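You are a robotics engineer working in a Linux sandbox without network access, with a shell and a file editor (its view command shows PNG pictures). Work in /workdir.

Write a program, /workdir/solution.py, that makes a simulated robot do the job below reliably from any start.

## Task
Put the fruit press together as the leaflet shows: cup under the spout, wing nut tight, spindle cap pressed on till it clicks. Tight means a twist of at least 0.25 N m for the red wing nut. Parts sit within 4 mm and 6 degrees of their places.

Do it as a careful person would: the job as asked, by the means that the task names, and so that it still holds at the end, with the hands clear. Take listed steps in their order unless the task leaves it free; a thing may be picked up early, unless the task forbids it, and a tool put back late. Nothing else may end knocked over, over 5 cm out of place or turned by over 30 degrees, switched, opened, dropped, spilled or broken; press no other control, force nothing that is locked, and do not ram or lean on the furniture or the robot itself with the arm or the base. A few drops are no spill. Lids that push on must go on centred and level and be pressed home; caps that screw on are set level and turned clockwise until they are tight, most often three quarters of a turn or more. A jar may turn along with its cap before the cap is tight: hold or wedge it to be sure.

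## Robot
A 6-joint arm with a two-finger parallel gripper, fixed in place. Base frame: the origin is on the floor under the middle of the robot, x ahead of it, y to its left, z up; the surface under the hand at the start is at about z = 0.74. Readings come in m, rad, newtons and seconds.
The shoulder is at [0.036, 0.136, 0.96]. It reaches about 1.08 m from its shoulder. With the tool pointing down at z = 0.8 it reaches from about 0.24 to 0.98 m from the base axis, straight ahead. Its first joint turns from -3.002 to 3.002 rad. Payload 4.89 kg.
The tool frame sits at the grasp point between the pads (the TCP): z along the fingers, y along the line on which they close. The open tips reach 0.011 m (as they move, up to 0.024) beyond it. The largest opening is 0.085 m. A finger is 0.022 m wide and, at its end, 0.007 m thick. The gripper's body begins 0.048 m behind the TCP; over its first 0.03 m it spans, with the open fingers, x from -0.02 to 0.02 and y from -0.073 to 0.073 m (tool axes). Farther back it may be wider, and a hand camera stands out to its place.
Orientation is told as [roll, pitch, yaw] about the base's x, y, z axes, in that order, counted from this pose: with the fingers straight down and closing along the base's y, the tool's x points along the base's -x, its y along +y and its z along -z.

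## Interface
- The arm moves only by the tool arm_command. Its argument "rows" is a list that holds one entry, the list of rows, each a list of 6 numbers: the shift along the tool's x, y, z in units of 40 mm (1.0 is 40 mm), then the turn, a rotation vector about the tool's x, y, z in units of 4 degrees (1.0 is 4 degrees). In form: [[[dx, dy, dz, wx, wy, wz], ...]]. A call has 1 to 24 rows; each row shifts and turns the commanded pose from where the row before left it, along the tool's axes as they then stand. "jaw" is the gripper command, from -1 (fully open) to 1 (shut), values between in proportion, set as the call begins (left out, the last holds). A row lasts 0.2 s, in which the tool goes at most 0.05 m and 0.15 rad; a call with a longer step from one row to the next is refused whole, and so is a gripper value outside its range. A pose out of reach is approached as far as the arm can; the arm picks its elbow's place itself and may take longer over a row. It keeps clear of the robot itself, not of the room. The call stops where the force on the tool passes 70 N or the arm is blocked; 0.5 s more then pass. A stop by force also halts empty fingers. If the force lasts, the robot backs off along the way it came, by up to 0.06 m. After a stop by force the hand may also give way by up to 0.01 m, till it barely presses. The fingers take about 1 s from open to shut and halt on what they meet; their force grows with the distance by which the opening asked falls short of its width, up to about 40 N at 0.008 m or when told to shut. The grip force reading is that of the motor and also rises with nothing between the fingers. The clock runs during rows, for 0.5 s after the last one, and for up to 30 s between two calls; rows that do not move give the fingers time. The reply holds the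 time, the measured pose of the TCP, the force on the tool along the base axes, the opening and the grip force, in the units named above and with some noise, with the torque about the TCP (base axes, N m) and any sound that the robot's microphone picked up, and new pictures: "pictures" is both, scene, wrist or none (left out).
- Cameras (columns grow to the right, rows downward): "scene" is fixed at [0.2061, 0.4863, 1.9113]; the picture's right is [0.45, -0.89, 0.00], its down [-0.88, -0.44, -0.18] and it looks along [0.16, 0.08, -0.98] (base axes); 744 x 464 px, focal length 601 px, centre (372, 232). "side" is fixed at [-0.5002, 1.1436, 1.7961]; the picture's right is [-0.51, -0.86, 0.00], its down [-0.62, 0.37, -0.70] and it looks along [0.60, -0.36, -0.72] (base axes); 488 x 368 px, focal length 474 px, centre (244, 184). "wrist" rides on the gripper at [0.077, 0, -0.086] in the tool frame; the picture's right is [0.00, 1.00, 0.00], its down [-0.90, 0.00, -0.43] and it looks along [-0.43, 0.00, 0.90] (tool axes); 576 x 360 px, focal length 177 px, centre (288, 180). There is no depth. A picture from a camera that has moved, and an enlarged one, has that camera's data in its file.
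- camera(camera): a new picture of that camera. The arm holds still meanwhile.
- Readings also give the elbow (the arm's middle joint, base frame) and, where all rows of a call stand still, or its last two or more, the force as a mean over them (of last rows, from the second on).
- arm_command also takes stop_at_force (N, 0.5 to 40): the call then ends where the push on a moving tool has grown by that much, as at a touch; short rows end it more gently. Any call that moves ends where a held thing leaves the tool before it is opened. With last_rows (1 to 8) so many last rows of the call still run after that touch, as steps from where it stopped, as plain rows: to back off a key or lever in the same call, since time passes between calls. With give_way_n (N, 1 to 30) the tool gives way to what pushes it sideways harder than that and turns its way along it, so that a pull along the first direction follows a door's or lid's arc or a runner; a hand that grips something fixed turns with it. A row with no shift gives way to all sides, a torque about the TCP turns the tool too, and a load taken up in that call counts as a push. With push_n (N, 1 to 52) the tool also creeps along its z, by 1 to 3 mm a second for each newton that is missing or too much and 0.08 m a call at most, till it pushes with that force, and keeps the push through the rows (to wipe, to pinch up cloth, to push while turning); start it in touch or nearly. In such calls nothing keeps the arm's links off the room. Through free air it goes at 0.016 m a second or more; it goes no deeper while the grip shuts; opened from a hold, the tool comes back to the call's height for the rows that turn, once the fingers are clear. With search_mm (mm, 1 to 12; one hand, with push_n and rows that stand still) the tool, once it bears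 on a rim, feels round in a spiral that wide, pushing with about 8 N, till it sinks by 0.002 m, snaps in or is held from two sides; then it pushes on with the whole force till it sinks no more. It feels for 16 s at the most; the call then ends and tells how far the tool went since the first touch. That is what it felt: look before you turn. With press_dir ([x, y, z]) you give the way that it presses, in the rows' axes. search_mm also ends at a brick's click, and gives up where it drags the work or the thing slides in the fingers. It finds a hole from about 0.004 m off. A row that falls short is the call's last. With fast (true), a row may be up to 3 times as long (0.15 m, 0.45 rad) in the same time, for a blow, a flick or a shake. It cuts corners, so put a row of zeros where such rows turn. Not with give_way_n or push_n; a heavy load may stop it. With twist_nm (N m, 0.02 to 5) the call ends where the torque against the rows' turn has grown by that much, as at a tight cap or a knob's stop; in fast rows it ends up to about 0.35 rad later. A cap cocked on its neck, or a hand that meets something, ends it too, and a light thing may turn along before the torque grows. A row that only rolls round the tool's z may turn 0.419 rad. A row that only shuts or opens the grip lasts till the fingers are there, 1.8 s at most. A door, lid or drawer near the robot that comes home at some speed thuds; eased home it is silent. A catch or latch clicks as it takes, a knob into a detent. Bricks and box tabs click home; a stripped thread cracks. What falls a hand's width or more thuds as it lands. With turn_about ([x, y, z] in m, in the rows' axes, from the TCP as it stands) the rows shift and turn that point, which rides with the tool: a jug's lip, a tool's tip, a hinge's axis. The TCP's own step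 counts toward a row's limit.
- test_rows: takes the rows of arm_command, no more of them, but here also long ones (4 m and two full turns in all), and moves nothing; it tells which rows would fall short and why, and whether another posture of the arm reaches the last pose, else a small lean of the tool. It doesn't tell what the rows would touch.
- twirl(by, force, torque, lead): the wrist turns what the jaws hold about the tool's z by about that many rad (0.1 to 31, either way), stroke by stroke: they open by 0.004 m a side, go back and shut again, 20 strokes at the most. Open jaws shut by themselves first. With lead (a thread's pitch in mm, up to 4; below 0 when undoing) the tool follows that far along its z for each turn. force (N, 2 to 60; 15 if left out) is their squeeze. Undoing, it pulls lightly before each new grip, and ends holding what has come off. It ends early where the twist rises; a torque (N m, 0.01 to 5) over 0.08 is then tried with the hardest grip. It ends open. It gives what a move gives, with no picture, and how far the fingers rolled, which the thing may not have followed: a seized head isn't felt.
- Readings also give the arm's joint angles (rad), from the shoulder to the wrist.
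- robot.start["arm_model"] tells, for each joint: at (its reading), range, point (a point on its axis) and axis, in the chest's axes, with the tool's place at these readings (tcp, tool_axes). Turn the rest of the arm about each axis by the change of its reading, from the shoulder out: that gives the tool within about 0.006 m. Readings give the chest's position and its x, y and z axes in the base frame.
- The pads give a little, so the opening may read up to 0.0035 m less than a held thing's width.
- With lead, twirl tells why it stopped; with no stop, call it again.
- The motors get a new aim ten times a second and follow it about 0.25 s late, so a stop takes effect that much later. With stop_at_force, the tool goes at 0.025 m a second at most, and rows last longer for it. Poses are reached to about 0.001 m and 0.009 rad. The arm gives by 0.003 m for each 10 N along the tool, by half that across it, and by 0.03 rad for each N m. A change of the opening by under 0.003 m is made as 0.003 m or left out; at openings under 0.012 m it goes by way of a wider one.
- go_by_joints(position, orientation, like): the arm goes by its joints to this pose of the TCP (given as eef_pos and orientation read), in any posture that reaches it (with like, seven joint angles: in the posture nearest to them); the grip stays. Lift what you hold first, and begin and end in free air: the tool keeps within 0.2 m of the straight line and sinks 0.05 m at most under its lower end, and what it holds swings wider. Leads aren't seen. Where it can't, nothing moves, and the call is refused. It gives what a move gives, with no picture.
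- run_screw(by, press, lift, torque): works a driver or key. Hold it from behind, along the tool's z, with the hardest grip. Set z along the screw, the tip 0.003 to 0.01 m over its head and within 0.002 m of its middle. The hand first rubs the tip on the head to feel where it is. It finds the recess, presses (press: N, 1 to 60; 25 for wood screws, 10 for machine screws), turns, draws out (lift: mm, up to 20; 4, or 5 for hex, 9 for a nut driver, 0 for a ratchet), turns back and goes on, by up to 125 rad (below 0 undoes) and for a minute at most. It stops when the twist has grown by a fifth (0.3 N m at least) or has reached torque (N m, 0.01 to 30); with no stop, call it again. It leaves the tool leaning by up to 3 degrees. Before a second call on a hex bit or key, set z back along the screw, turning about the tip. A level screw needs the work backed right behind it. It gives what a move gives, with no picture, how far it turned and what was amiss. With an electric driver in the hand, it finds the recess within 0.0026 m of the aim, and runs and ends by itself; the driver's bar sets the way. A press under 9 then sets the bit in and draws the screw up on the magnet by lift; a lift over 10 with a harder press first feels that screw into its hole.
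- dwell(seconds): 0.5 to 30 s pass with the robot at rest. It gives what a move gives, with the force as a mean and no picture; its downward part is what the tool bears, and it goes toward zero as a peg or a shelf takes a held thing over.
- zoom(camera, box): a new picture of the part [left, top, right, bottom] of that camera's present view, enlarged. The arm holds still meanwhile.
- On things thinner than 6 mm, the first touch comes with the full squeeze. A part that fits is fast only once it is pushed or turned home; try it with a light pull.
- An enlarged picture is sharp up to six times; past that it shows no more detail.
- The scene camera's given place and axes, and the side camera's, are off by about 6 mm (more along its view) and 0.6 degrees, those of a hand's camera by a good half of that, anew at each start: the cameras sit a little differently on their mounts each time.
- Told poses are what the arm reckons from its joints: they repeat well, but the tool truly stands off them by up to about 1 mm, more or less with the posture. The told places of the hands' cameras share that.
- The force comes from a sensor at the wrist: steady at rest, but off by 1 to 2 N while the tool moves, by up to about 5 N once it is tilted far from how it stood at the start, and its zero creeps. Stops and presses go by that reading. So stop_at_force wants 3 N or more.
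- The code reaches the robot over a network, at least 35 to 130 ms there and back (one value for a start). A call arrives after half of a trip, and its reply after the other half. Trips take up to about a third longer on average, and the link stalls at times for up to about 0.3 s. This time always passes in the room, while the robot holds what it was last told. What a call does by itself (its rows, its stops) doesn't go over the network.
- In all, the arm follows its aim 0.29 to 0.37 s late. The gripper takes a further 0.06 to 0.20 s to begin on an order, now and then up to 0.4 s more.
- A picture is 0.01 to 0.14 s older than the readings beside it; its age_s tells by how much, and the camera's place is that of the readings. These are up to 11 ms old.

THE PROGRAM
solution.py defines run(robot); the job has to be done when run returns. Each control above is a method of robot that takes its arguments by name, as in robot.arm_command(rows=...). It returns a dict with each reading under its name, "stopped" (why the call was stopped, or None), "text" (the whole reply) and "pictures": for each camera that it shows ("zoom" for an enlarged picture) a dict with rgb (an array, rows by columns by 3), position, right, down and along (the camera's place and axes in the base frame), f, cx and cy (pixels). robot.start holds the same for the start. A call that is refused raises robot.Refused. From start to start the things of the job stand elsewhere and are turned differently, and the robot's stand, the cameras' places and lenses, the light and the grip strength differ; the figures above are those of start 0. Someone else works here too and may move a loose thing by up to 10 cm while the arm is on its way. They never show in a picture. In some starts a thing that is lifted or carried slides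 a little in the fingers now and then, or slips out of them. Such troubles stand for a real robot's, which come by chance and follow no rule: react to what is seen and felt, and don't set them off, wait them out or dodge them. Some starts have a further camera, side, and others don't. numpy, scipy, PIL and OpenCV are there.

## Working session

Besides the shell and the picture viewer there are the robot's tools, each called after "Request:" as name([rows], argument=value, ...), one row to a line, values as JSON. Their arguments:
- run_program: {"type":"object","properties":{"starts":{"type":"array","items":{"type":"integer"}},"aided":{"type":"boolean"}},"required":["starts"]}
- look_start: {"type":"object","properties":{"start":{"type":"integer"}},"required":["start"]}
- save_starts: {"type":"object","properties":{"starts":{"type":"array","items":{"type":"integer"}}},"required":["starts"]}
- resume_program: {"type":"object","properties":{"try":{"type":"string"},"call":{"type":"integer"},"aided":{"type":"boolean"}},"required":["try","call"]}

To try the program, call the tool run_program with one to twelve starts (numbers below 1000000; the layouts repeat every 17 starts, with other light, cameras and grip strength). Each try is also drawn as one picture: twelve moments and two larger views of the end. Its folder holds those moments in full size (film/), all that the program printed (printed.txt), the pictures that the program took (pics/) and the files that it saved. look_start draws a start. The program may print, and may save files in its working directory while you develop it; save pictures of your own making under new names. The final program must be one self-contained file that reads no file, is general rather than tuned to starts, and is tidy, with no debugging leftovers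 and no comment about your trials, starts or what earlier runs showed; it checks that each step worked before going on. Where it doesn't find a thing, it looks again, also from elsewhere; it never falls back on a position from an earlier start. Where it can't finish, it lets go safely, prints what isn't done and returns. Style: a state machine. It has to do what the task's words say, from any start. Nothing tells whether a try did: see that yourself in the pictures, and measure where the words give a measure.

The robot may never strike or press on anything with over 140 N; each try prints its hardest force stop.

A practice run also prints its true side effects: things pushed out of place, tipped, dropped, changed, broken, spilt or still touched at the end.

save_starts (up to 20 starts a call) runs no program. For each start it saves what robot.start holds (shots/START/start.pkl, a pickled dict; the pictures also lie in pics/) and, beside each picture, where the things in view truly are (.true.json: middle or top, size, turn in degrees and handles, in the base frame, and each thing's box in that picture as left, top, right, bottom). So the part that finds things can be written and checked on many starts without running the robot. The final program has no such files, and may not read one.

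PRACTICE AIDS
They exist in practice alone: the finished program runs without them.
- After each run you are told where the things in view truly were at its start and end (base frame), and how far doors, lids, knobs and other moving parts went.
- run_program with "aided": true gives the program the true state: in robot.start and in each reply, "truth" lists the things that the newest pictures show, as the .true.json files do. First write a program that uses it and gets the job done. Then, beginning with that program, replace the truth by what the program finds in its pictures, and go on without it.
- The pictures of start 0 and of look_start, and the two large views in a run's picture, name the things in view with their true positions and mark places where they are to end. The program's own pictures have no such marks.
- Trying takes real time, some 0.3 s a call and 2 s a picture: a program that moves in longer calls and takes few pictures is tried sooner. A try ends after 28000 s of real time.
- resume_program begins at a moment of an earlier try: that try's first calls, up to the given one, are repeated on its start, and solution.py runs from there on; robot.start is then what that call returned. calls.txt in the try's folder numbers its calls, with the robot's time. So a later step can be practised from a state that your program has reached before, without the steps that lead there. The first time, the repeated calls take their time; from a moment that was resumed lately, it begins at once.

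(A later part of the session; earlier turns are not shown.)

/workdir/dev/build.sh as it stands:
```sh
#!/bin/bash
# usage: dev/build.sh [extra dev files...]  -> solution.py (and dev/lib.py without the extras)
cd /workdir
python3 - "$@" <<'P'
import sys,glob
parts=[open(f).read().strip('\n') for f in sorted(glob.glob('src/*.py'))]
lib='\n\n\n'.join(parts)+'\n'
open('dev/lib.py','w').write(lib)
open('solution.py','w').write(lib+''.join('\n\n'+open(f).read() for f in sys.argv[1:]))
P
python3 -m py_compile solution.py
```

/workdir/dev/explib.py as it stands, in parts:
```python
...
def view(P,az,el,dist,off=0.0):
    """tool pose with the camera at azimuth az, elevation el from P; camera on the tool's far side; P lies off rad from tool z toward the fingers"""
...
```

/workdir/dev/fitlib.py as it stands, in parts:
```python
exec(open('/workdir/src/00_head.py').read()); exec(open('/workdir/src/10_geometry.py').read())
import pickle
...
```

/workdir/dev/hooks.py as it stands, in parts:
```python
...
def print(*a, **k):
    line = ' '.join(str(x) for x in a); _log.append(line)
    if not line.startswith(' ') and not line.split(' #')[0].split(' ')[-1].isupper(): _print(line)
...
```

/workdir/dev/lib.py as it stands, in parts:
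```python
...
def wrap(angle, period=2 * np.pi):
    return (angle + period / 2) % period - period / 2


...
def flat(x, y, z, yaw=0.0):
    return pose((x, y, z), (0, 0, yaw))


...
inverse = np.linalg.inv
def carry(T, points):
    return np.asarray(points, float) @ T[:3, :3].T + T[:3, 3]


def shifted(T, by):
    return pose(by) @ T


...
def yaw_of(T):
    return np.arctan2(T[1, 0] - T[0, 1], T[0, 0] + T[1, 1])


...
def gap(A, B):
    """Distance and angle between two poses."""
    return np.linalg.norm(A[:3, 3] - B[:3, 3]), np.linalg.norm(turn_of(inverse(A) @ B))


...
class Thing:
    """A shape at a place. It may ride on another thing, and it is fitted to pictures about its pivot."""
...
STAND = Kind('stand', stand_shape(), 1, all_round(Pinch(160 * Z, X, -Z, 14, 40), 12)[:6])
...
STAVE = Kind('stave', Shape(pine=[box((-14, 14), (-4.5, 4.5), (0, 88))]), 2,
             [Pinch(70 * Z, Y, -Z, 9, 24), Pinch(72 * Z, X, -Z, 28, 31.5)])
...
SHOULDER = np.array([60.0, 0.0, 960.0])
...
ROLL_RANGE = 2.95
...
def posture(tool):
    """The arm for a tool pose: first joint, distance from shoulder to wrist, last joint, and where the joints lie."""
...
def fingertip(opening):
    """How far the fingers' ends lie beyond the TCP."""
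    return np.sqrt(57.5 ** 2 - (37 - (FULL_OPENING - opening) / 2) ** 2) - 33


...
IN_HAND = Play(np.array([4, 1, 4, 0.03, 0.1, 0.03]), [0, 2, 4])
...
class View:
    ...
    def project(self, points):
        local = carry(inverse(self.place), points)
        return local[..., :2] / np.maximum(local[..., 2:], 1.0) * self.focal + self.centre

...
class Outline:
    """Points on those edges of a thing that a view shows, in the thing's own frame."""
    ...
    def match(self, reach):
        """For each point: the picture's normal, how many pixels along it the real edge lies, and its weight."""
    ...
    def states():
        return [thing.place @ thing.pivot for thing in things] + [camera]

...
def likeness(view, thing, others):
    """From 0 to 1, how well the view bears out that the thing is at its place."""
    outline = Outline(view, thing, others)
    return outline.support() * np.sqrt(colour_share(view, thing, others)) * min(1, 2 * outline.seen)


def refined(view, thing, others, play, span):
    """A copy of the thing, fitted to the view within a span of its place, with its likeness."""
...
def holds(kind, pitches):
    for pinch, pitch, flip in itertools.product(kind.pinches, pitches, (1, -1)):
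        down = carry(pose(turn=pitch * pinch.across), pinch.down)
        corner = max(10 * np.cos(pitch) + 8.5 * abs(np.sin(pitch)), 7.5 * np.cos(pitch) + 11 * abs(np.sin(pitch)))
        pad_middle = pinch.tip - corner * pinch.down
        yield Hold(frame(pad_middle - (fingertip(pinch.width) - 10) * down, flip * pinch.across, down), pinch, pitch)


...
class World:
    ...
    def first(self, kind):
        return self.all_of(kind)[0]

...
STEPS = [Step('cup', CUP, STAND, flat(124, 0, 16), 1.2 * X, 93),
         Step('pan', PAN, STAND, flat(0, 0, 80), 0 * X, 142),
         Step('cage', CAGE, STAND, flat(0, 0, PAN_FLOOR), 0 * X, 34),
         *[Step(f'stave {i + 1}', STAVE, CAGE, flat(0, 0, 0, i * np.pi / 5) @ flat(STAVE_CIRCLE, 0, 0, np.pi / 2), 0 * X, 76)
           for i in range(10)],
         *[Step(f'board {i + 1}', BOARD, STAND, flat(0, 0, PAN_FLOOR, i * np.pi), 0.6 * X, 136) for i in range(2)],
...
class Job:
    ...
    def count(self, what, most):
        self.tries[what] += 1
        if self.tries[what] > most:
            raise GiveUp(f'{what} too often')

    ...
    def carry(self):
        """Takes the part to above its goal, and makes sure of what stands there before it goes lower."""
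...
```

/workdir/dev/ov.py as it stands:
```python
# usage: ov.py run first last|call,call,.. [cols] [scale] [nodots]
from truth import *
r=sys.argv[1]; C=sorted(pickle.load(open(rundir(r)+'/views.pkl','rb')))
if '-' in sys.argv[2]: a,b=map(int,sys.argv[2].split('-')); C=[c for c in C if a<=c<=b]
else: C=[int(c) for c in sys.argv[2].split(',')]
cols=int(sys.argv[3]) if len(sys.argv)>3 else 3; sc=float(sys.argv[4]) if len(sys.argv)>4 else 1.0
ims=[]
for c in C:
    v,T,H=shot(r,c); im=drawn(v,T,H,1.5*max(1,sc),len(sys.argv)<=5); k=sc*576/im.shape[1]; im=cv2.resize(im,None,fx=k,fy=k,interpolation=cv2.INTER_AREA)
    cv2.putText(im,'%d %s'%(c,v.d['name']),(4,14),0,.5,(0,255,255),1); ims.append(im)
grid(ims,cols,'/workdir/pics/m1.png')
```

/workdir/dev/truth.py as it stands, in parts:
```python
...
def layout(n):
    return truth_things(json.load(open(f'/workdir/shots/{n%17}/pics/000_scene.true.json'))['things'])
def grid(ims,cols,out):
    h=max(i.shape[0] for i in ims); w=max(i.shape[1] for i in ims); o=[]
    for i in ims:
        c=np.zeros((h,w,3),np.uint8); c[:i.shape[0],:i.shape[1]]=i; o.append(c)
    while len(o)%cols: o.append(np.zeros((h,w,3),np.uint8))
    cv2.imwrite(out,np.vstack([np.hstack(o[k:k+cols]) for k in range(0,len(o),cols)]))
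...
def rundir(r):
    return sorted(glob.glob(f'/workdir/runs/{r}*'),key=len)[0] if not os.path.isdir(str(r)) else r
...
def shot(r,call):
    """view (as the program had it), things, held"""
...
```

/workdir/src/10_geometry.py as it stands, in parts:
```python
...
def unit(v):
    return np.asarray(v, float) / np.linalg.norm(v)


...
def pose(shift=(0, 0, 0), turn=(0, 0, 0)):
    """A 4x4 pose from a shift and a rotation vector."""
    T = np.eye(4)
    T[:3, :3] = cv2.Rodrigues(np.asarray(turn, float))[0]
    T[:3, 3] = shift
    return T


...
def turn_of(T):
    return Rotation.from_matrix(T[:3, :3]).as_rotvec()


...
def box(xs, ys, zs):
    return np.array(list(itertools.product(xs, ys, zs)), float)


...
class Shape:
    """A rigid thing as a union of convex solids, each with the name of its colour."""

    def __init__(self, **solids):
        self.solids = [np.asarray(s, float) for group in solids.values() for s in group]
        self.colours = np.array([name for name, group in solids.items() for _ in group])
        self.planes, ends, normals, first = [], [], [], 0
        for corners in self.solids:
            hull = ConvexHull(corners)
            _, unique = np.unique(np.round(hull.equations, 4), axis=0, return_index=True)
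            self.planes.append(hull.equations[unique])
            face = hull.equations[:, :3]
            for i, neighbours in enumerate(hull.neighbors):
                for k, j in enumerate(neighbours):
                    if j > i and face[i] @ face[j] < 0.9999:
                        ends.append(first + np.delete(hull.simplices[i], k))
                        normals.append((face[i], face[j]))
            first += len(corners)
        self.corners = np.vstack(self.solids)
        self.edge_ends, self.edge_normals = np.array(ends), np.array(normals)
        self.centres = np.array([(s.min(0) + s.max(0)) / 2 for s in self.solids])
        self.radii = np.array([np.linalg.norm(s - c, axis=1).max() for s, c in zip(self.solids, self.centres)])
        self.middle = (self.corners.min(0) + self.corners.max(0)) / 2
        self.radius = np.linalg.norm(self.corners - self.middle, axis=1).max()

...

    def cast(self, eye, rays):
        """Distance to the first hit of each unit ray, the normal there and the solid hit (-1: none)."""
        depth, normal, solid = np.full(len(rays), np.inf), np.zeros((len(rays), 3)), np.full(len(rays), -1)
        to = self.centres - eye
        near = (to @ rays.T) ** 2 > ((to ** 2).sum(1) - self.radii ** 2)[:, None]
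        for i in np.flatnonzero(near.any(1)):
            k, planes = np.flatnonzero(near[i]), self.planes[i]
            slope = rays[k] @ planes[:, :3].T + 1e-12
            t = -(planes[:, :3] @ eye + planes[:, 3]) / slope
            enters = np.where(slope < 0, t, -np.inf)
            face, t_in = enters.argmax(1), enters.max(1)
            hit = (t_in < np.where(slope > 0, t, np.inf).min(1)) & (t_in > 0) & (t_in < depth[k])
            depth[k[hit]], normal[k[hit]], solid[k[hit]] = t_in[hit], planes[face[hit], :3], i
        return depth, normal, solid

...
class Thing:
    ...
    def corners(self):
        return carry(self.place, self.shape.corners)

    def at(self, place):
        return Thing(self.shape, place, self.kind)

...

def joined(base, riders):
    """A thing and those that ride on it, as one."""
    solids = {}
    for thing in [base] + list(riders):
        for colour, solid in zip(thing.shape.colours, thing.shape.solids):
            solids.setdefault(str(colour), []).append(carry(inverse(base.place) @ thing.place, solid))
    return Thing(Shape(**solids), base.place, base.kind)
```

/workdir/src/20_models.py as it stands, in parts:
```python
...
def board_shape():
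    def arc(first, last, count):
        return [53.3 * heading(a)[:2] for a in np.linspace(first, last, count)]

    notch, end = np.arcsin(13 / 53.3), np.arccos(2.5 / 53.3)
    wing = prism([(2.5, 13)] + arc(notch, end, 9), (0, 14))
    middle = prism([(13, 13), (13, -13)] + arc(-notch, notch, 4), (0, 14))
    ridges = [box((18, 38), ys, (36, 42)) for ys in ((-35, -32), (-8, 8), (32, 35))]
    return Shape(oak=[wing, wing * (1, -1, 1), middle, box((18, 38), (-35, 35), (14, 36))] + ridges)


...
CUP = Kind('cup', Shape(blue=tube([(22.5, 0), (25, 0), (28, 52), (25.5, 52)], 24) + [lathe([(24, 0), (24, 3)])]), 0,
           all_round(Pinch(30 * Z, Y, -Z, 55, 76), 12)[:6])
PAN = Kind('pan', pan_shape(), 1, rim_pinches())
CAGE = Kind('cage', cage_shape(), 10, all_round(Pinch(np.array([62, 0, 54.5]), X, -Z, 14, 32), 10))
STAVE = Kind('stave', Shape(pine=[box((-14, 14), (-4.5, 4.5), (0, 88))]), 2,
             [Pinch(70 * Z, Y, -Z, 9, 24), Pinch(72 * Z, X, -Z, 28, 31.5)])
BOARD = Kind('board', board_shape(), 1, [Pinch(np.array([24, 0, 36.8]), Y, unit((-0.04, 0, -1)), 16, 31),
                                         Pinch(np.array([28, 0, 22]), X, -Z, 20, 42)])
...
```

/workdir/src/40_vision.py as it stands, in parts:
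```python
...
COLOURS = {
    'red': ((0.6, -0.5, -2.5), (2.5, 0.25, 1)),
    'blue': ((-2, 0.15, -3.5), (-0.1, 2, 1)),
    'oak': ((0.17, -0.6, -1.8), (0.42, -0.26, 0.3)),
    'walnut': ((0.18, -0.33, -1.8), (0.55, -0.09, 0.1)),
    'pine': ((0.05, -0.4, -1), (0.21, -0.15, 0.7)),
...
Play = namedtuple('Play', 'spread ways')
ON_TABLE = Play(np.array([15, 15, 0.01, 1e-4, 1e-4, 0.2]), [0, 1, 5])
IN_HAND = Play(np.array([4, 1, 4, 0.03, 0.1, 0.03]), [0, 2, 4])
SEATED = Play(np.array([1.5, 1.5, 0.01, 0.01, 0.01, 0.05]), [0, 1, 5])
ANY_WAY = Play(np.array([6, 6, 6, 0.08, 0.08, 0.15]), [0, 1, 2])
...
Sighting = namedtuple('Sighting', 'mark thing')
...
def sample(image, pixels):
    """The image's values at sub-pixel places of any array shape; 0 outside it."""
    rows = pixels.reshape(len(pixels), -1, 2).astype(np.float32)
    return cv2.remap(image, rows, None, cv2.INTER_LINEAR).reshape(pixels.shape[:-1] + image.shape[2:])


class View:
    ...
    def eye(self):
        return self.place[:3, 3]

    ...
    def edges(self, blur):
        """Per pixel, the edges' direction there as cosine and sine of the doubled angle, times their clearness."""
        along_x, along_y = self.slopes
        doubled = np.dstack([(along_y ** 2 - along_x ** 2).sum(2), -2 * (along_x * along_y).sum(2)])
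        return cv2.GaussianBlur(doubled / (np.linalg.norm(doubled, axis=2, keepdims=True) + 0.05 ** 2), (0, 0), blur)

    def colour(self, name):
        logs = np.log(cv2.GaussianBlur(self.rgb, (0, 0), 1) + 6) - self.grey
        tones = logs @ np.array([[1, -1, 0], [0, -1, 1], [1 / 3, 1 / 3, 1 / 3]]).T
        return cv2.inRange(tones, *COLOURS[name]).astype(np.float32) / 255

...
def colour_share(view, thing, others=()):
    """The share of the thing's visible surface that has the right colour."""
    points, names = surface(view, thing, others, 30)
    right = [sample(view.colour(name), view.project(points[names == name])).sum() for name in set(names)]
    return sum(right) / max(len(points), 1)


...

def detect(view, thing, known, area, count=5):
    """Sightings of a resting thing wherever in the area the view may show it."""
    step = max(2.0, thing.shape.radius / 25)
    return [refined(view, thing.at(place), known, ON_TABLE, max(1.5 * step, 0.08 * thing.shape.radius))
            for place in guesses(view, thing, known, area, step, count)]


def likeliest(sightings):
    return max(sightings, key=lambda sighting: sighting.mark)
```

```bash
cd /workdir; awk '/^board 1 PLAN/,/^board 1 CHECK/' runs/011_start4/log.txt | sed -E 's/ cpu[0-9.]+//; s/ dstand\[[^]]*\]//; s/ T[sc]ta?[a-z]*\([^)]*\)//g' | cut -c1-220 | head -24; awk '/^cage PLAN/,/^cage CHECK/' runs/011_start11/log.txt | sed -E 's/ cpu[0-9.]+//; s/ dstand\[[^]]*\]//' | cut -c1-200 | sed -n 4,12p; cd dev;  python3 ov.py 011_start4 $(python3 -c "
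from truth import *
V=pickle.load(open(rundir('011_start4')+'/views.pkl','rb'))
print(','.join([str(c) for c in sorted(V) if V[c]['name'].startswith('board 1')][1:5]))") 2 1.2
```

```text
board 1 PLAN #277-277 pitch 0 tip [24.   0.  36.8] roll 2.8/-1.4
   #278 t495.7 jaw=0.27 z221.4 F [0.4, 0.7, -0.5] M [-0.12, 0.05, -0.03] w31.2/0N 
board 1 APPROACH #277-281 board:0.75,0.75,0.72,0.14 wing nut:0.77 block:0.53 dwing nut[-0.3 0.4 0.0 | -0.0 0.0 0.1] dboard[-0.4 0.5 -0.0 | -0.0 -0.0 -0.2] dboard[-0.3 0.5 -0.0 | -0.0 -0.0 -0.1] dblock[-0.1 0.1 -0.0 | -0.
board 1 AIM #281-283 board:0.74 dboard[-0.2 0.0 0.0 | -0.0 -0.0 -0.1] Tcage(-1.3 3.0 0.0 0 t0) Tboard(0.3 0.7 -0.0 -0 t0)
   #285 t510.4 stop_at_force=6.00 z61.1 F [0.6, 0.2, -0.1] M [-0.01, 0.09, 0.0] w31.2/0N 
   #286 t511.8 jaw=0.79 z61.2 F [0.2, 0.5, -0.6] M [-0.03, 0.04, 0.0] w18.8/20N 
board 1 GRASP #283-287
board 1 CARRY #287-289
board 1 ALIGN #289-291 board:0.72,0.72 stand:0.34 slide[-0.6 -0.7 -0.1 | -0.2 0.2 -0.0] Tcage(0.1 1.6 0.0 1 t0) Tboard(1.9 1.3 1.0 0 t0)
   #292 t528.8 stop_at_force=5.00 z189.0 F [0.3, 0.8, -0.4] M [-0.1, 0.04, -0.01] w18.8/21N 
   #293 t531.7 stop_at_force=5.00 z150.2 F [-0.3, -0.5, 2.5] M [-0.02, 0.05, 0.01] w18.8/21N 
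   #294 t532.8 stop_at_force=4.00 z150.4 F [0.4, 0.5, 2.9] M [-0.06, 0.1, -0.01] w8.4/1N stopped in row 3: touch STOP
   short 5.3
board 1 INSERT #291-295
board 1 ALIGN #295-297 board:0.13,0.08 stand:0.35 slide[17.7 0.0 17.4 | 0.1 -5.7 0.0] Tcage(1.2 0.9 0.0 2 t0)
board 1 ALIGN #297-299 board:0.16,0.12 stand:0.30 slide[11.3 0.5 17.4 | 0.5 5.0 -0.1] Tcage(1.5 1.1 0.0 -0 t0)
board 1 ALIGN #299-301 board:0.15,0.12 stand:0.34 slide[15.3 1.0 16.2 | 0.8 3.5 -0.1] Tcage(1.0 1.1 0.0 0 t0)
board 1 ALIGN #301-303 board:0.15,0.12 stand:0.37 slide[14.5 0.2 9.0 | 0.5 1.3 0.3] Tcage(0.8 1.0 0.0 0 t0)
board 1 ALIGN #303-305 board:0.10,0.06 stand:0.34 slide[-3.2 0.7 3.7 | 0.0 -1.1 -0.5] Tcage(1.0 1.0 0.0 0 t0)
board 1 ALIGN #305-307 board:0.11,0.10 stand:0.35 slide[-1.5 0.2 3.1 | -0.0 -1.3 -0.2] Tcage(0.8 1.1 0.0 -0 t0)
   #308 t555.0 stop_at_force=5.00 z257.2 F [0.5, -0.2, 0.1] M [0.04, 0.07, 0.01] w8.0/0N 
   #309 t557.9 stop_at_force=5.00 z216.4 F [0.3, 0.2, -0.2] M [0.0, 0.03, 0.01] w8.0/0N 
   #310 t559.6 stop_at_force=4.00 z211.2 F [1.2, -0.1, 0.5] M [0.01, 0.18, 0.01] w8.0/0N 
   short -2.5
cage AIM #58-60 cage:0.45 dcage[0.5 -0.1 0.0 | -0.0 -0.0 -0.0] Tstand(0.2 -0.8 -0.0 0 t0) Tcage(0.3 -0.4 -0.0 0 t0)
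   #62 t145.3 stop_at_force=6.00 z79.2 F [-0.2, 0.1, 0.1] M [-0.02, -0.04, 0.01] w31.9/0N 
   #63 t146.6 jaw=0.84 z79.3 F [-0.1, -0.5, 1.4] M [-0.15, 0.04, 0.01] w14.0/28N 
cage GRASP #60-64
cage CARRY #64-67 stand:0.38 Tstand(-0.2 -0.7 -0.0 -0 t0) Tcage(2.2 -1.6 13.0 -0 t3)
cage ALIGN #67-69 cage:0.27,0.19 stand:0.34 slide[0.2 -0.3 7.7 | -1.0 -0.4 -0.0] Tstand(0.1 -0.6 -0.0 -0 t0) Tcage(0.5 -0.5 2.0 -0 t1)
cage ALIGN #69-71 cage:0.39,0.37 stand:0.33 slide[-0.1 -0.6 -2.0 | -1.0 -0.1 0.1] Tstand(-0.3 -0.4 -0.0 -0 t0) Tcage(0.2 -0.3 1.0 -0 t0)
   #72 t160.6 stop_at_force=5.00 z172.9 F [0.0, 0.1, -1.2] M [0.07, 0.06, 0.01] w14.0/29N 
   #73 t162.3 stop_at_force=4.00 z168.7 F [-0.2, 0.2, 1.6] M [-0.06, 0.06, 0.05] w14.0/28N 
```

View /workdir/pics/m1.png

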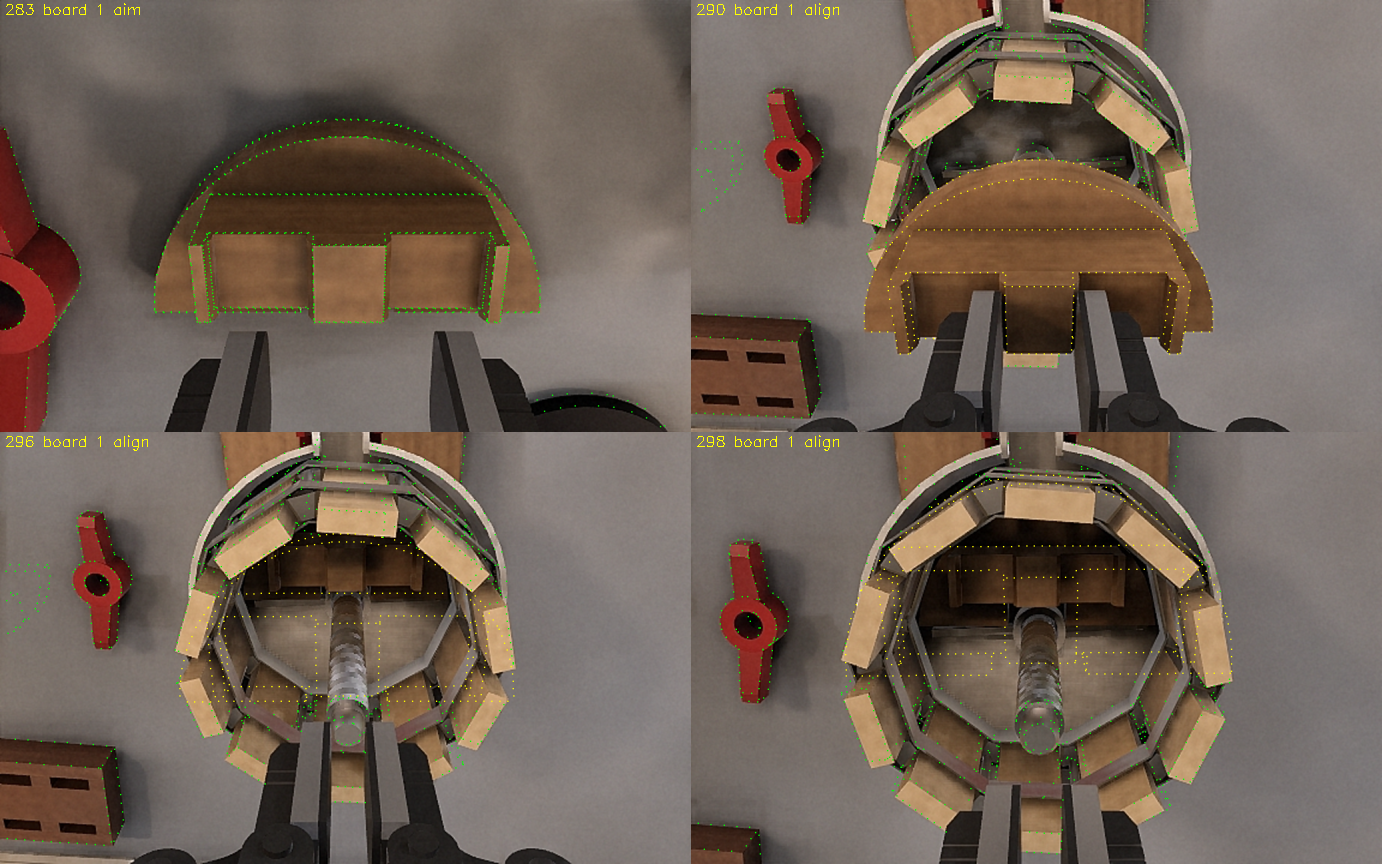

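```bash
cd /workdir/dev; cat > h1.py <<'E'
from truth import *
def cases(runs,kind=STAVE):
  for r in runs:
    V=pickle.load(open(rundir(r)+'/views.pkl','rb')); S=pickle.load(open(rundir(r)+'/states.pkl','rb')); first={}
    for c in sorted(S):
        if S[c]['load'] is not None and S[c]['step'] not in first: first[S[c]['step']]=S[c]['load']
    done=set()
    for c in sorted(V):
        n=V[c]['name']; st=n.rsplit(' ',1)[0]
        if n.endswith('align') and st.startswith(kind.name) and st not in done:
            done.add(st); v,T,H=shot(r,c); yield r,c,v,T,Thing(kind.shape,v.d['tool']@first[st],kind)
if __name__=='__main__':
  for r,c,v,T,h in cases(['011_start1','011_start4','011_start11']):
    o=Outline(v,h,T); n,off,w=o.match(6); s=''
    for name,m in (('bot',o.points[:,2]<1),('topF',(o.points[:,2]>87)&(carry(inverse(v.d['tool'])@h.place,o.points)[:,0]>5)),('topB',(o.points[:,2]>87)&(carry(inverse(v.d['tool'])@h.place,o.points)[:,0]<-5))):
        m=m&(abs(o.tangents[:,1])>.9); s+=' %s %d %.1f w%.2f'%(name,m.sum(),np.median(off[m]),np.median(w[m])) if m.any() else ' %s -'%name
    m=abs(o.tangents[:,1])<.1
    print(r[4:],c,'f%.0f'%v.focal,s,'side %.1f'%np.median(abs(off[m])),'like %.2f'%likeness(v,h,T),'B',*('%.2f'%refined(v,h,T,IN_HAND,sp).mark for sp in (3,12)))
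E
python3 h1.py
```

```text
start1 120 f434  bot 7 -3.0 w0.85 topF 11 -1.4 w0.95 topB 10 0.6 w0.92 side 0.7 like 0.49 B 0.57 0.57
start1 140 f399  bot 6 -3.7 w0.84 topF 11 -3.3 w0.68 topB 9 1.6 w0.97 side 0.7 like 0.48 B 0.55 0.41
start1 159 f405  bot 6 3.0 w0.84 topF 10 -2.7 w0.76 topB 10 1.5 w0.98 side 0.7 like 0.53 B 0.70 0.61
start1 178 f428  bot 7 2.6 w0.97 topF 11 -1.3 w0.74 topB 10 0.8 w0.89 side 0.9 like 0.66 B 0.72 0.65
start1 197 f406  bot 6 2.5 w0.96 topF 11 -1.3 w0.73 topB 9 0.1 w0.96 side 0.8 like 0.54 B 0.72 0.71
start1 216 f406  bot 6 -3.5 w0.86 topF 11 -0.4 w0.77 topB 9 -0.7 w0.97 side 0.6 like 0.58 B 0.75 0.59
start1 235 f427  bot 7 -1.4 w0.98 topF 11 1.5 w0.85 topB 10 -2.0 w0.84 side 0.8 like 0.59 B 0.74 0.66
start1 258 f405  bot 6 1.2 w0.55 topF 10 0.9 w0.79 topB 10 -1.4 w0.98 side 0.9 like 0.50 B 0.62 0.51
start1 277 f399  bot 6 2.5 w0.73 topF 11 -2.3 w0.64 topB 9 0.8 w0.68 side 0.9 like 0.40 B 0.51 0.44
start4 86 f442  bot 7 -0.8 w0.87 topF 11 -0.8 w0.92 topB 10 2.1 w0.99 side 1.8 like 0.38 B 0.72 0.72
start4 106 f396  bot 6 -2.3 w0.89 topF 10 0.1 w0.98 topB 9 -0.0 w0.89 side 1.6 like 0.33 B 0.57 0.57
start4 126 f397  bot 6 -1.8 w0.97 topF 11 1.3 w0.95 topB 9 -1.2 w0.99 side 1.2 like 0.42 B 0.82 0.73
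start4 145 f413  bot 6 -4.2 w0.98 topF 11 -0.9 w0.92 topB 9 0.8 w0.99 side 1.8 like 0.29 B 0.78 0.66
start4 164 f412  bot 6 -1.0 w0.98 topF 10 1.8 w0.86 topB 9 -2.2 w0.99 side 1.8 like 0.29 B 0.77 0.60
start4 185 f412  bot 6 -2.6 w0.99 topF 10 -0.2 w0.86 topB 9 0.8 w0.98 side 1.5 like 0.39 B 0.80 0.69
start4 206 f413  bot 6 -3.6 w0.94 topF 11 -1.0 w0.92 topB 9 0.1 w0.99 side 1.3 like 0.40 B 0.74 0.68
start4 228 f396  bot 6 -4.0 w0.94 topF 10 -1.3 w0.94 topB 9 1.0 w0.99 side 1.5 like 0.28 B 0.73 0.64
start4 249 f399  bot 6 -2.8 w0.95 topF 10 0.3 w0.96 topB 8 -0.5 w0.96 side 1.3 like 0.39 B 0.65 0.65
start4 271 f440  bot 7 -3.4 w0.90 topF 12 -1.4 w0.97 topB 10 0.8 w0.99 side 1.7 like 0.35 B 0.71 0.71
start11 89 f406  bot 6 1.9 w0.94 topF 11 0.0 w0.97 topB 9 -0.2 w0.91 side 0.8 like 0.59 B 0.66 0.63
```

```bash
cd /workdir/dev; cat > h2.py <<'E'
from h1 import *
ims=[]
for r,c,v,T,h in cases(['011_start4','011_start1']):
    if c not in (106,145,206,249,140,197): continue
    p=v.project(h.corners); m=p.mean(0); x0=int(m[0]-45); y0=int(p[:,1].min()-25); k=4
    im=cv2.resize(v.rgb[y0:y0+230,x0:x0+90,::-1].astype(np.uint8),None,fx=k*.75,fy=k*.75,interpolation=cv2.INTER_CUBIC)
    for u,w in (p-(x0,y0)+.5)*k*.75: cv2.circle(im,(int(u),int(w)),2,(0,255,0),-1)
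    ims.append(im)
grid(ims,6,'/workdir/pics/m1.png')
E
python3 h2.py
```

```text
(no output)
```

View /workdir/pics/m1.png

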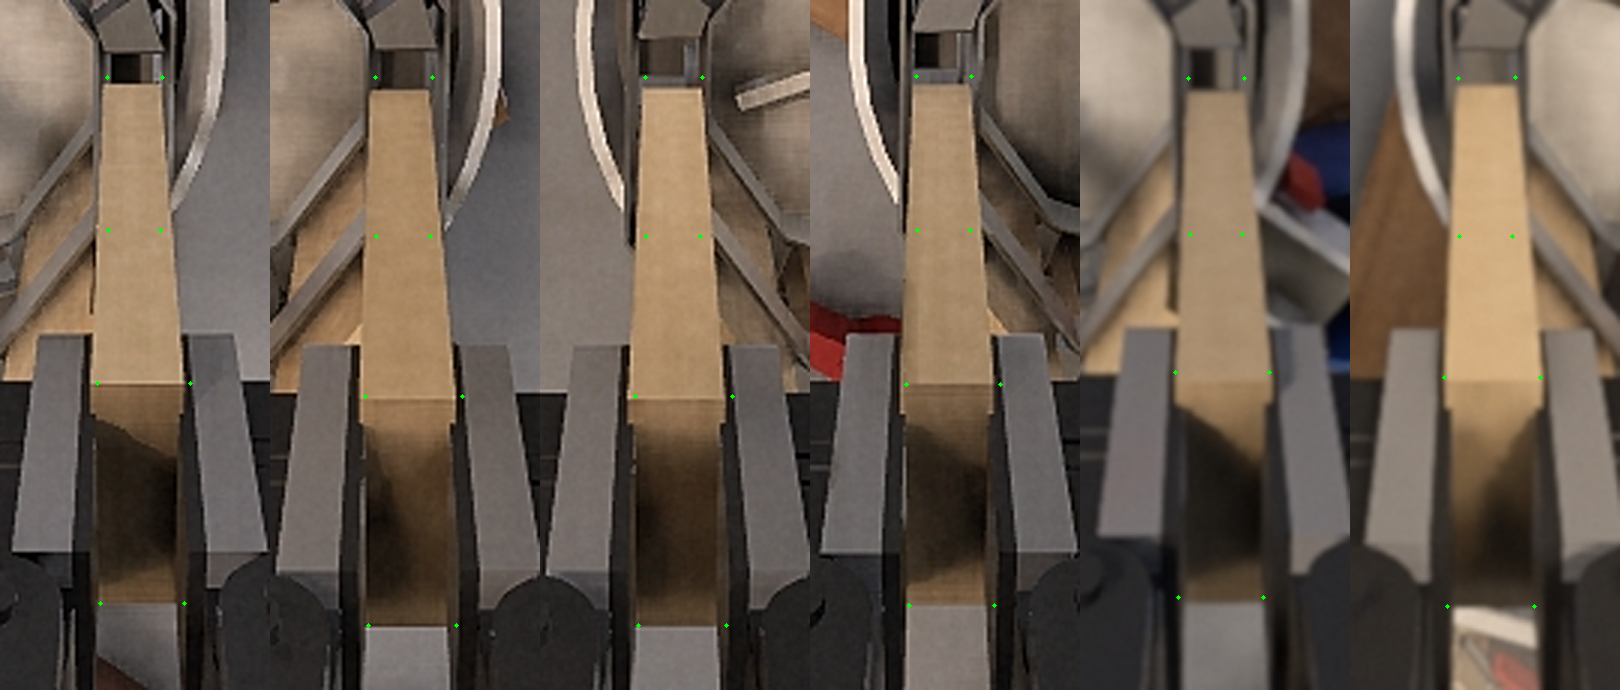

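```bash
cd /workdir; python3 - <<'E'
import re
def sub(f,a,b,n=1):
    s=open(f).read(); assert s.count(a)>=1,(f,a); open(f,'w').write(s.replace(a,b) if n==0 else s.replace(a,b,n))
g='src/10_geometry.py'
sub(g,'''    """A rigid thing as a union of convex solids, each with the name of its colour."""
''','''    """A rigid thing as a union of convex solids, each with the name of its colour. A `screen` has no edges."""
''')
sub(g,'''        for corners in self.solids:
            hull''','''        for corners, colour in zip(self.solids, self.colours):
            hull''')
sub(g,"for i, neighbours in enumerate(hull.neighbors):","for i, neighbours in enumerate(hull.neighbors if colour != 'screen' else ()):")
sub(g,'''    def cast(self, eye, rays):
        """Distance to''','''    def with_edges_along(self, line):
        """The shape with only those of its edges that run more or less along a line."""
        spans = np.diff(self.corners[self.edge_ends], axis=1)[:, 0]
        shape, along = copy.copy(self), abs(spans @ line) > 0.3 * np.linalg.norm(spans, axis=1)
        shape.edge_ends, shape.edge_normals = self.edge_ends[along], self.edge_normals[along]
        return shape

    def cast(self, eye, rays):
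        """Distance to''')
sub(g,'''def joined(base, riders):
    """A thing and those that ride on it, as one."""
    solids = {}
    for thing in [base] + list(riders):
        for colour, solid in zip(thing.shape.colours, thing.shape.solids):
            solids.setdefault(str(colour), []).append(carry(inverse(base.place) @ thing.place, solid))
''','''def joined(base, riders, screens=()):
    """A thing and those that ride on it, as one. Those among the screens only hide what lies behind them."""
    solids = {}
    for thing in [base] + list(riders):
        for colour, solid in zip(thing.shape.colours, thing.shape.solids):
            name = 'screen' if thing in screens else str(colour)
            solids.setdefault(name, []).append(carry(inverse(base.place) @ thing.place, solid))
''')
m='src/20_models.py'
sub(m,"Shape(pine=[box((-14, 14), (-4.5, 4.5), (0, 88))])","Shape(pine=[np.vstack([box((-14, 14), (-4.5, 4.5), (4, 88)), box((-12, 12), (-2.5, 2.5), (0,))])])")
sub(m,"""    ridges = [box((18, 38), ys, (36, 42)) for ys in ((-35, -32), (-8, 8), (32, 35))]
""","""    ridges = [np.vstack([box((18, 38), foot, (36,)), box((18, 38), top, (42,))])
              for foot, top in (((-35, -30.5), (-35, -32)), ((-9.5, 9.5), (-8, 8)), ((30.5, 35), (32, 35)))]
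""")
sub(m,"unit((-0.04, 0, -1)), 16, 31)","unit((-0.04, 0, -1)), 18.8, 31)")
v='src/40_vision.py'
sub(v,'''    def colour(self, name):
        logs''','''    def colour(self, name, shade=0.0):
        """A mask of the pixels that have that colour, allowing for so much of shade or shine."""
        low, high = np.array(COLOURS[name]) + [(0, 0, -shade), (0, 0, shade / 2)]
        logs''')
sub(v,"cv2.inRange(tones, *COLOURS[name])","cv2.inRange(tones, low, high)")
sub(v,"sample(view.colour(name), view.project(points[names == name]))","sample(view.colour(name, 0.5), view.project(points[names == name]))")
sub(v,"IN_HAND = Play(np.array([4, 1, 4, 0.03, 0.1, 0.03]), [0, 2, 4])\n","")
sub(v,'''def detect(view''','''def in_hand(view, part, tool, opening):
    """The likeliest sighting of a held part, which may have slid along the pads or turned on them."""
    across = part.place[:3, :3].T @ tool[:3, 1]
    held = Thing(part.shape.with_edges_along(across), part.place, part.kind)
    held.pivot = inverse(part.place) @ tool @ pose((fingertip(opening) - 8) * Z)
    sway = np.ptp(part.shape.corners @ across) / 4000
    sightings = []
    for span, doubt in ((0, 0), (4, 0.08), (9, 0.12), (16, 0.16)):
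        slide = 0.7 + span / 2
        play = Play(np.array([slide, 0.2, slide, sway, slide / 50, sway]), [0, 2, 4])
        mark, seen = refined(view, held, (), play, span)
        sightings.append(Sighting(mark - doubt, part.at(seen.place)))
    return likeliest(sightings)


def detect(view''')
E
dev/build.sh dev/hooks.py; cd dev; cat > h3.py <<'E'
from h1 import *
rng=np.random.default_rng(0)
for kind in (STAVE,CUP,PAN,CAGE,BOARD):
  E=[];M=[];E0=[]
  for r,c,v,T,h in cases(['011_start1','011_start4','011_start11'],kind):
    tool=v.d['tool']; m,a=in_hand(v,h,tool,v.d['opening']); P=tool@pose((fingertip(v.d['opening'])-8)*Z)
    d=lambda t,u:np.r_[(carry(inverse(tool),t.place[:3,3])-carry(inverse(tool),u.place[:3,3])),np.degrees(turn_of(inverse(tool)@t.place@inverse(u.place)@tool))]
    E0.append(d(a,h)); M.append(m)
    for k in range(4):
        b=h.at(P@pose((rng.uniform(-5,5),0,rng.uniform(-9,2)),(0,rng.uniform(-.12,.12),0))@inverse(P)@h.place)
        m,f=in_hand(v,b,tool,v.d['opening']); E.append(np.r_[d(f,a),m])
  E=np.array(E); ok=(abs(E[:,:2]).max(1)<1.2)&(abs(E[:,2])<2.5)
  print(kind.name,'marks',np.round(np.percentile(M,[0,50,100]),2),'own change mean',np.mean(E0,0),'sd',np.std(E0,0),'max',abs(np.array(E0)).max(0),'\n  recovered',ok.sum(),len(ok)); print(E[~ok][:8])
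E
python3 h3.py
```

```text
stave marks [0.47 0.76 0.82] own change mean [ 0.01  0.    0.09 -0.    0.14  0.  ] sd [0.49 0.   0.35 0.   0.22 0.  ] max [1.1  0.   1.19 0.   0.47 0.  ] 
  recovered 49 80
[[ 5.54  0.    5.89 -0.    5.65  0.    0.61]
 [-3.64  0.   11.82 -0.    2.36  0.    0.62]
 [-3.65  0.   11.84 -0.    2.36  0.    0.62]
 [ 9.26 -0.   -5.5   0.    3.39 -0.    0.44]
 [-2.19 -0.    0.85  0.   -1.02 -0.    0.39]
 [ 8.87  0.   -4.65 -0.    3.6   0.    0.58]
 [ 8.84  0.   -4.62 -0.    3.6   0.    0.58]
 [-2.82 -0.   11.25  0.    6.25 -0.    0.53]]
cup marks [0.79 0.81 0.87] own change mean [-0.75 -0.07  0.43 -0.15 -0.24  0.  ] sd [0.25 0.3  0.38 0.13 0.25 0.  ] max [1.01 0.48 0.97 0.32 0.56 0.  ] 
  recovered 12 12
[]
pan marks [0.49 0.54 0.67] own change mean [-0.39 -0.06 -0.44 -0.01  0.12  0.02] sd [0.5  0.07 0.71 0.35 0.12 0.07] max [0.99 0.15 1.44 0.48 0.26 0.1 ] 
  recovered 12 12
[]
cage marks [0.23 0.46 0.51] own change mean [-0.59  0.13  3.28 -0.14 -0.38 -0.09] sd [0.56 0.79 4.04 0.65 0.17 0.15] max [1.26 1.07 9.   1.01 0.55 0.29] 
  recovered 12 12
[]
board marks [0.72 0.72 0.72] own change mean [-0.37 -0.6   0.    0.42  0.15  0.58] sd [0. 0. 0. 0. 0. 0.] max [0.37 0.6  0.   0.42 0.15 0.58] 
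  recovered 4 4
[]
```

```bash
cd /workdir; python3 - <<'E'
s=open('src/40_vision.py').read()
a=s.index('def in_hand('); b=s.index('def detect(view')
s=s[:a]+'''def in_hand(view, part, tool, opening):
    """The likeliest sighting of a held part, which may have slid along the pads or turned on them."""
    def sighting(slide, spread, span):
        held = Thing(shape, pads @ slide @ inverse(pads) @ part.place, part.kind)
        held.pivot = inverse(part.place) @ pads
        play = Play(np.array([spread, 0.2, spread, sway, spread / 50, sway]), [0, 2, 4])
        mark, seen = refined(view, held, (), play, span)
        distance, angle = gap(pads, seen.place @ held.pivot)
        return Sighting(mark - 0.005 * distance - 0.3 * angle, part.at(seen.place))

    pads, across = tool @ pose((fingertip(opening) - 8) * Z), part.place[:3, :3].T @ tool[:3, 1]
    shape, sway = part.shape.with_edges_along(across), np.ptp(part.shape.corners @ across) / 4000
    firm = sighting(np.eye(4), 0.7, 0)
    if firm.mark > 0.65:
        return firm
    slides = [pose((x, 0, z), turn * Y) for x in (-4, 0, 4) for z in (-3, 3, 9) for turn in (-0.12, -0.04, 0.04, 0.12)]
    slid = likeliest([sighting(slide, 3, 3.5) for slide in slides] + [sighting(np.eye(4), 3, span) for span in (4, 18)])
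    return slid if slid.mark > firm.mark + 0.05 else firm


'''+s[b:]
open('src/40_vision.py','w').write(s)
E
dev/build.sh dev/hooks.py; cd dev; time python3 h3.py
```

```text
stave marks [0.46 0.76 0.82] own change mean [ 0.03  0.    0.06 -0.    0.14  0.  ] sd [0.46 0.   0.29 0.   0.22 0.  ] max [0.8  0.   0.78 0.   0.47 0.  ] 
  recovered 68 80
[[-3.62  0.   11.77 -0.    2.35  0.    0.66]
 [-3.58  0.   11.66 -0.    2.32  0.    0.65]
 [-3.66  0.   11.87 -0.    2.37  0.    0.61]
 [ 8.05  0.   -4.42 -0.    3.15  0.    0.68]
 [ 1.35 -0.   -4.22  0.   -0.7  -0.    0.33]
 [-2.32  0.    7.66 -0.    1.62  0.    0.31]
 [-2.59  0.    8.52 -0.    1.8   0.    0.31]
 [-2.13  0.    6.36 -0.    1.25  0.    0.7 ]]
cup marks [0.79 0.8  0.87] own change mean [-0.75 -0.07  0.43 -0.15 -0.24  0.  ] sd [0.25 0.3  0.38 0.13 0.25 0.  ] max [1.01 0.48 0.97 0.32 0.56 0.  ] 
  recovered 12 12
[]
pan marks [0.54 0.56 0.67] own change mean [-0.36 -0.06 -0.44 -0.03  0.1  -0.  ] sd [0.5  0.06 0.72 0.34 0.12 0.07] max [0.99 0.15 1.47 0.48 0.26 0.1 ] 
  recovered 12 12
[]
cage marks [0.33 0.46 0.5 ] own change mean [-0.43  0.15  3.08 -0.18 -0.35 -0.12] sd [0.39 0.81 3.76 0.71 0.14 0.12] max [0.79 1.13 8.39 1.13 0.47 0.29] 
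  recovered 12 12
[]
board marks [0.72 0.72 0.72] own change mean [-0.37 -0.6   0.    0.42  0.15  0.58] sd [0. 0. 0. 0. 0. 0.] max [0.37 0.6  0.   0.42 0.15 0.58] 
  recovered 4 4
[]
real	2m25.641s
user	3m49.789s
sys	0m0.354s
```

```bash
cd /workdir/dev; cat > p2.py <<'E'
from truth import *
for n in range(17):
    L=layout(n); S=[T for k,T in L if k is STAND][0]; r=np.linalg.norm(S[:2,3]-SHOULDER[:2]); out=[]
    W=[Thing(STAND.shape,S,STAND)]
    for st in STEPS:
        seat=S@st.place; t=st.kind.turns or 12; best=[]
        for pit in (0,15,30):
          b=[posture(shifted(seat@flat(0,0,0,2*np.pi*i/t)@h.tool,st.hover*Z)) for i in range(t) for h in holds(st.kind,np.radians([pit,-pit])) if not(st.kind in (STAVE,BOARD) and h.pinch is st.kind.pinches[1])]
          best.append(min(p.stretch for p in b if abs(p.roll)<ROLL_RANGE))
        if best[0]>800: out.append('%s %.0f/%.0f/%.0f'%(st.name.replace('stave ','s'),*best))
    print(n,'r%.0f'%r,'yaw-bearing %.0f'%np.degrees(wrap(yaw_of(S)-np.arctan2(S[1,3],S[0,3]))),'; '.join(out))
E
python3 p2.py
```

```text
0 r750 yaw-bearing -113 
1 r735 yaw-bearing -12 
2 r727 yaw-bearing -104 
3 r830 yaw-bearing 133 s7 803/789/777; s8 801/777/757; board 2 802/755/710
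4 r650 yaw-bearing 172 
5 r769 yaw-bearing -3 cup 803/735/676
6 r776 yaw-bearing -109 
7 r704 yaw-bearing -102 
8 r836 yaw-bearing 163 s6 807/786/768; s7 809/791/776; board 2 818/750/686
9 r717 yaw-bearing 75 
10 r743 yaw-bearing -27 
11 r728 yaw-bearing 151 
12 r736 yaw-bearing -66 
13 r727 yaw-bearing -10 
14 r854 yaw-bearing 176 s5 813/769/729; s6 828/822/819; s7 821/789/762; board 2 836/765/698
15 r793 yaw-bearing 140 
16 r782 yaw-bearing -28 cup 800/732/672
```

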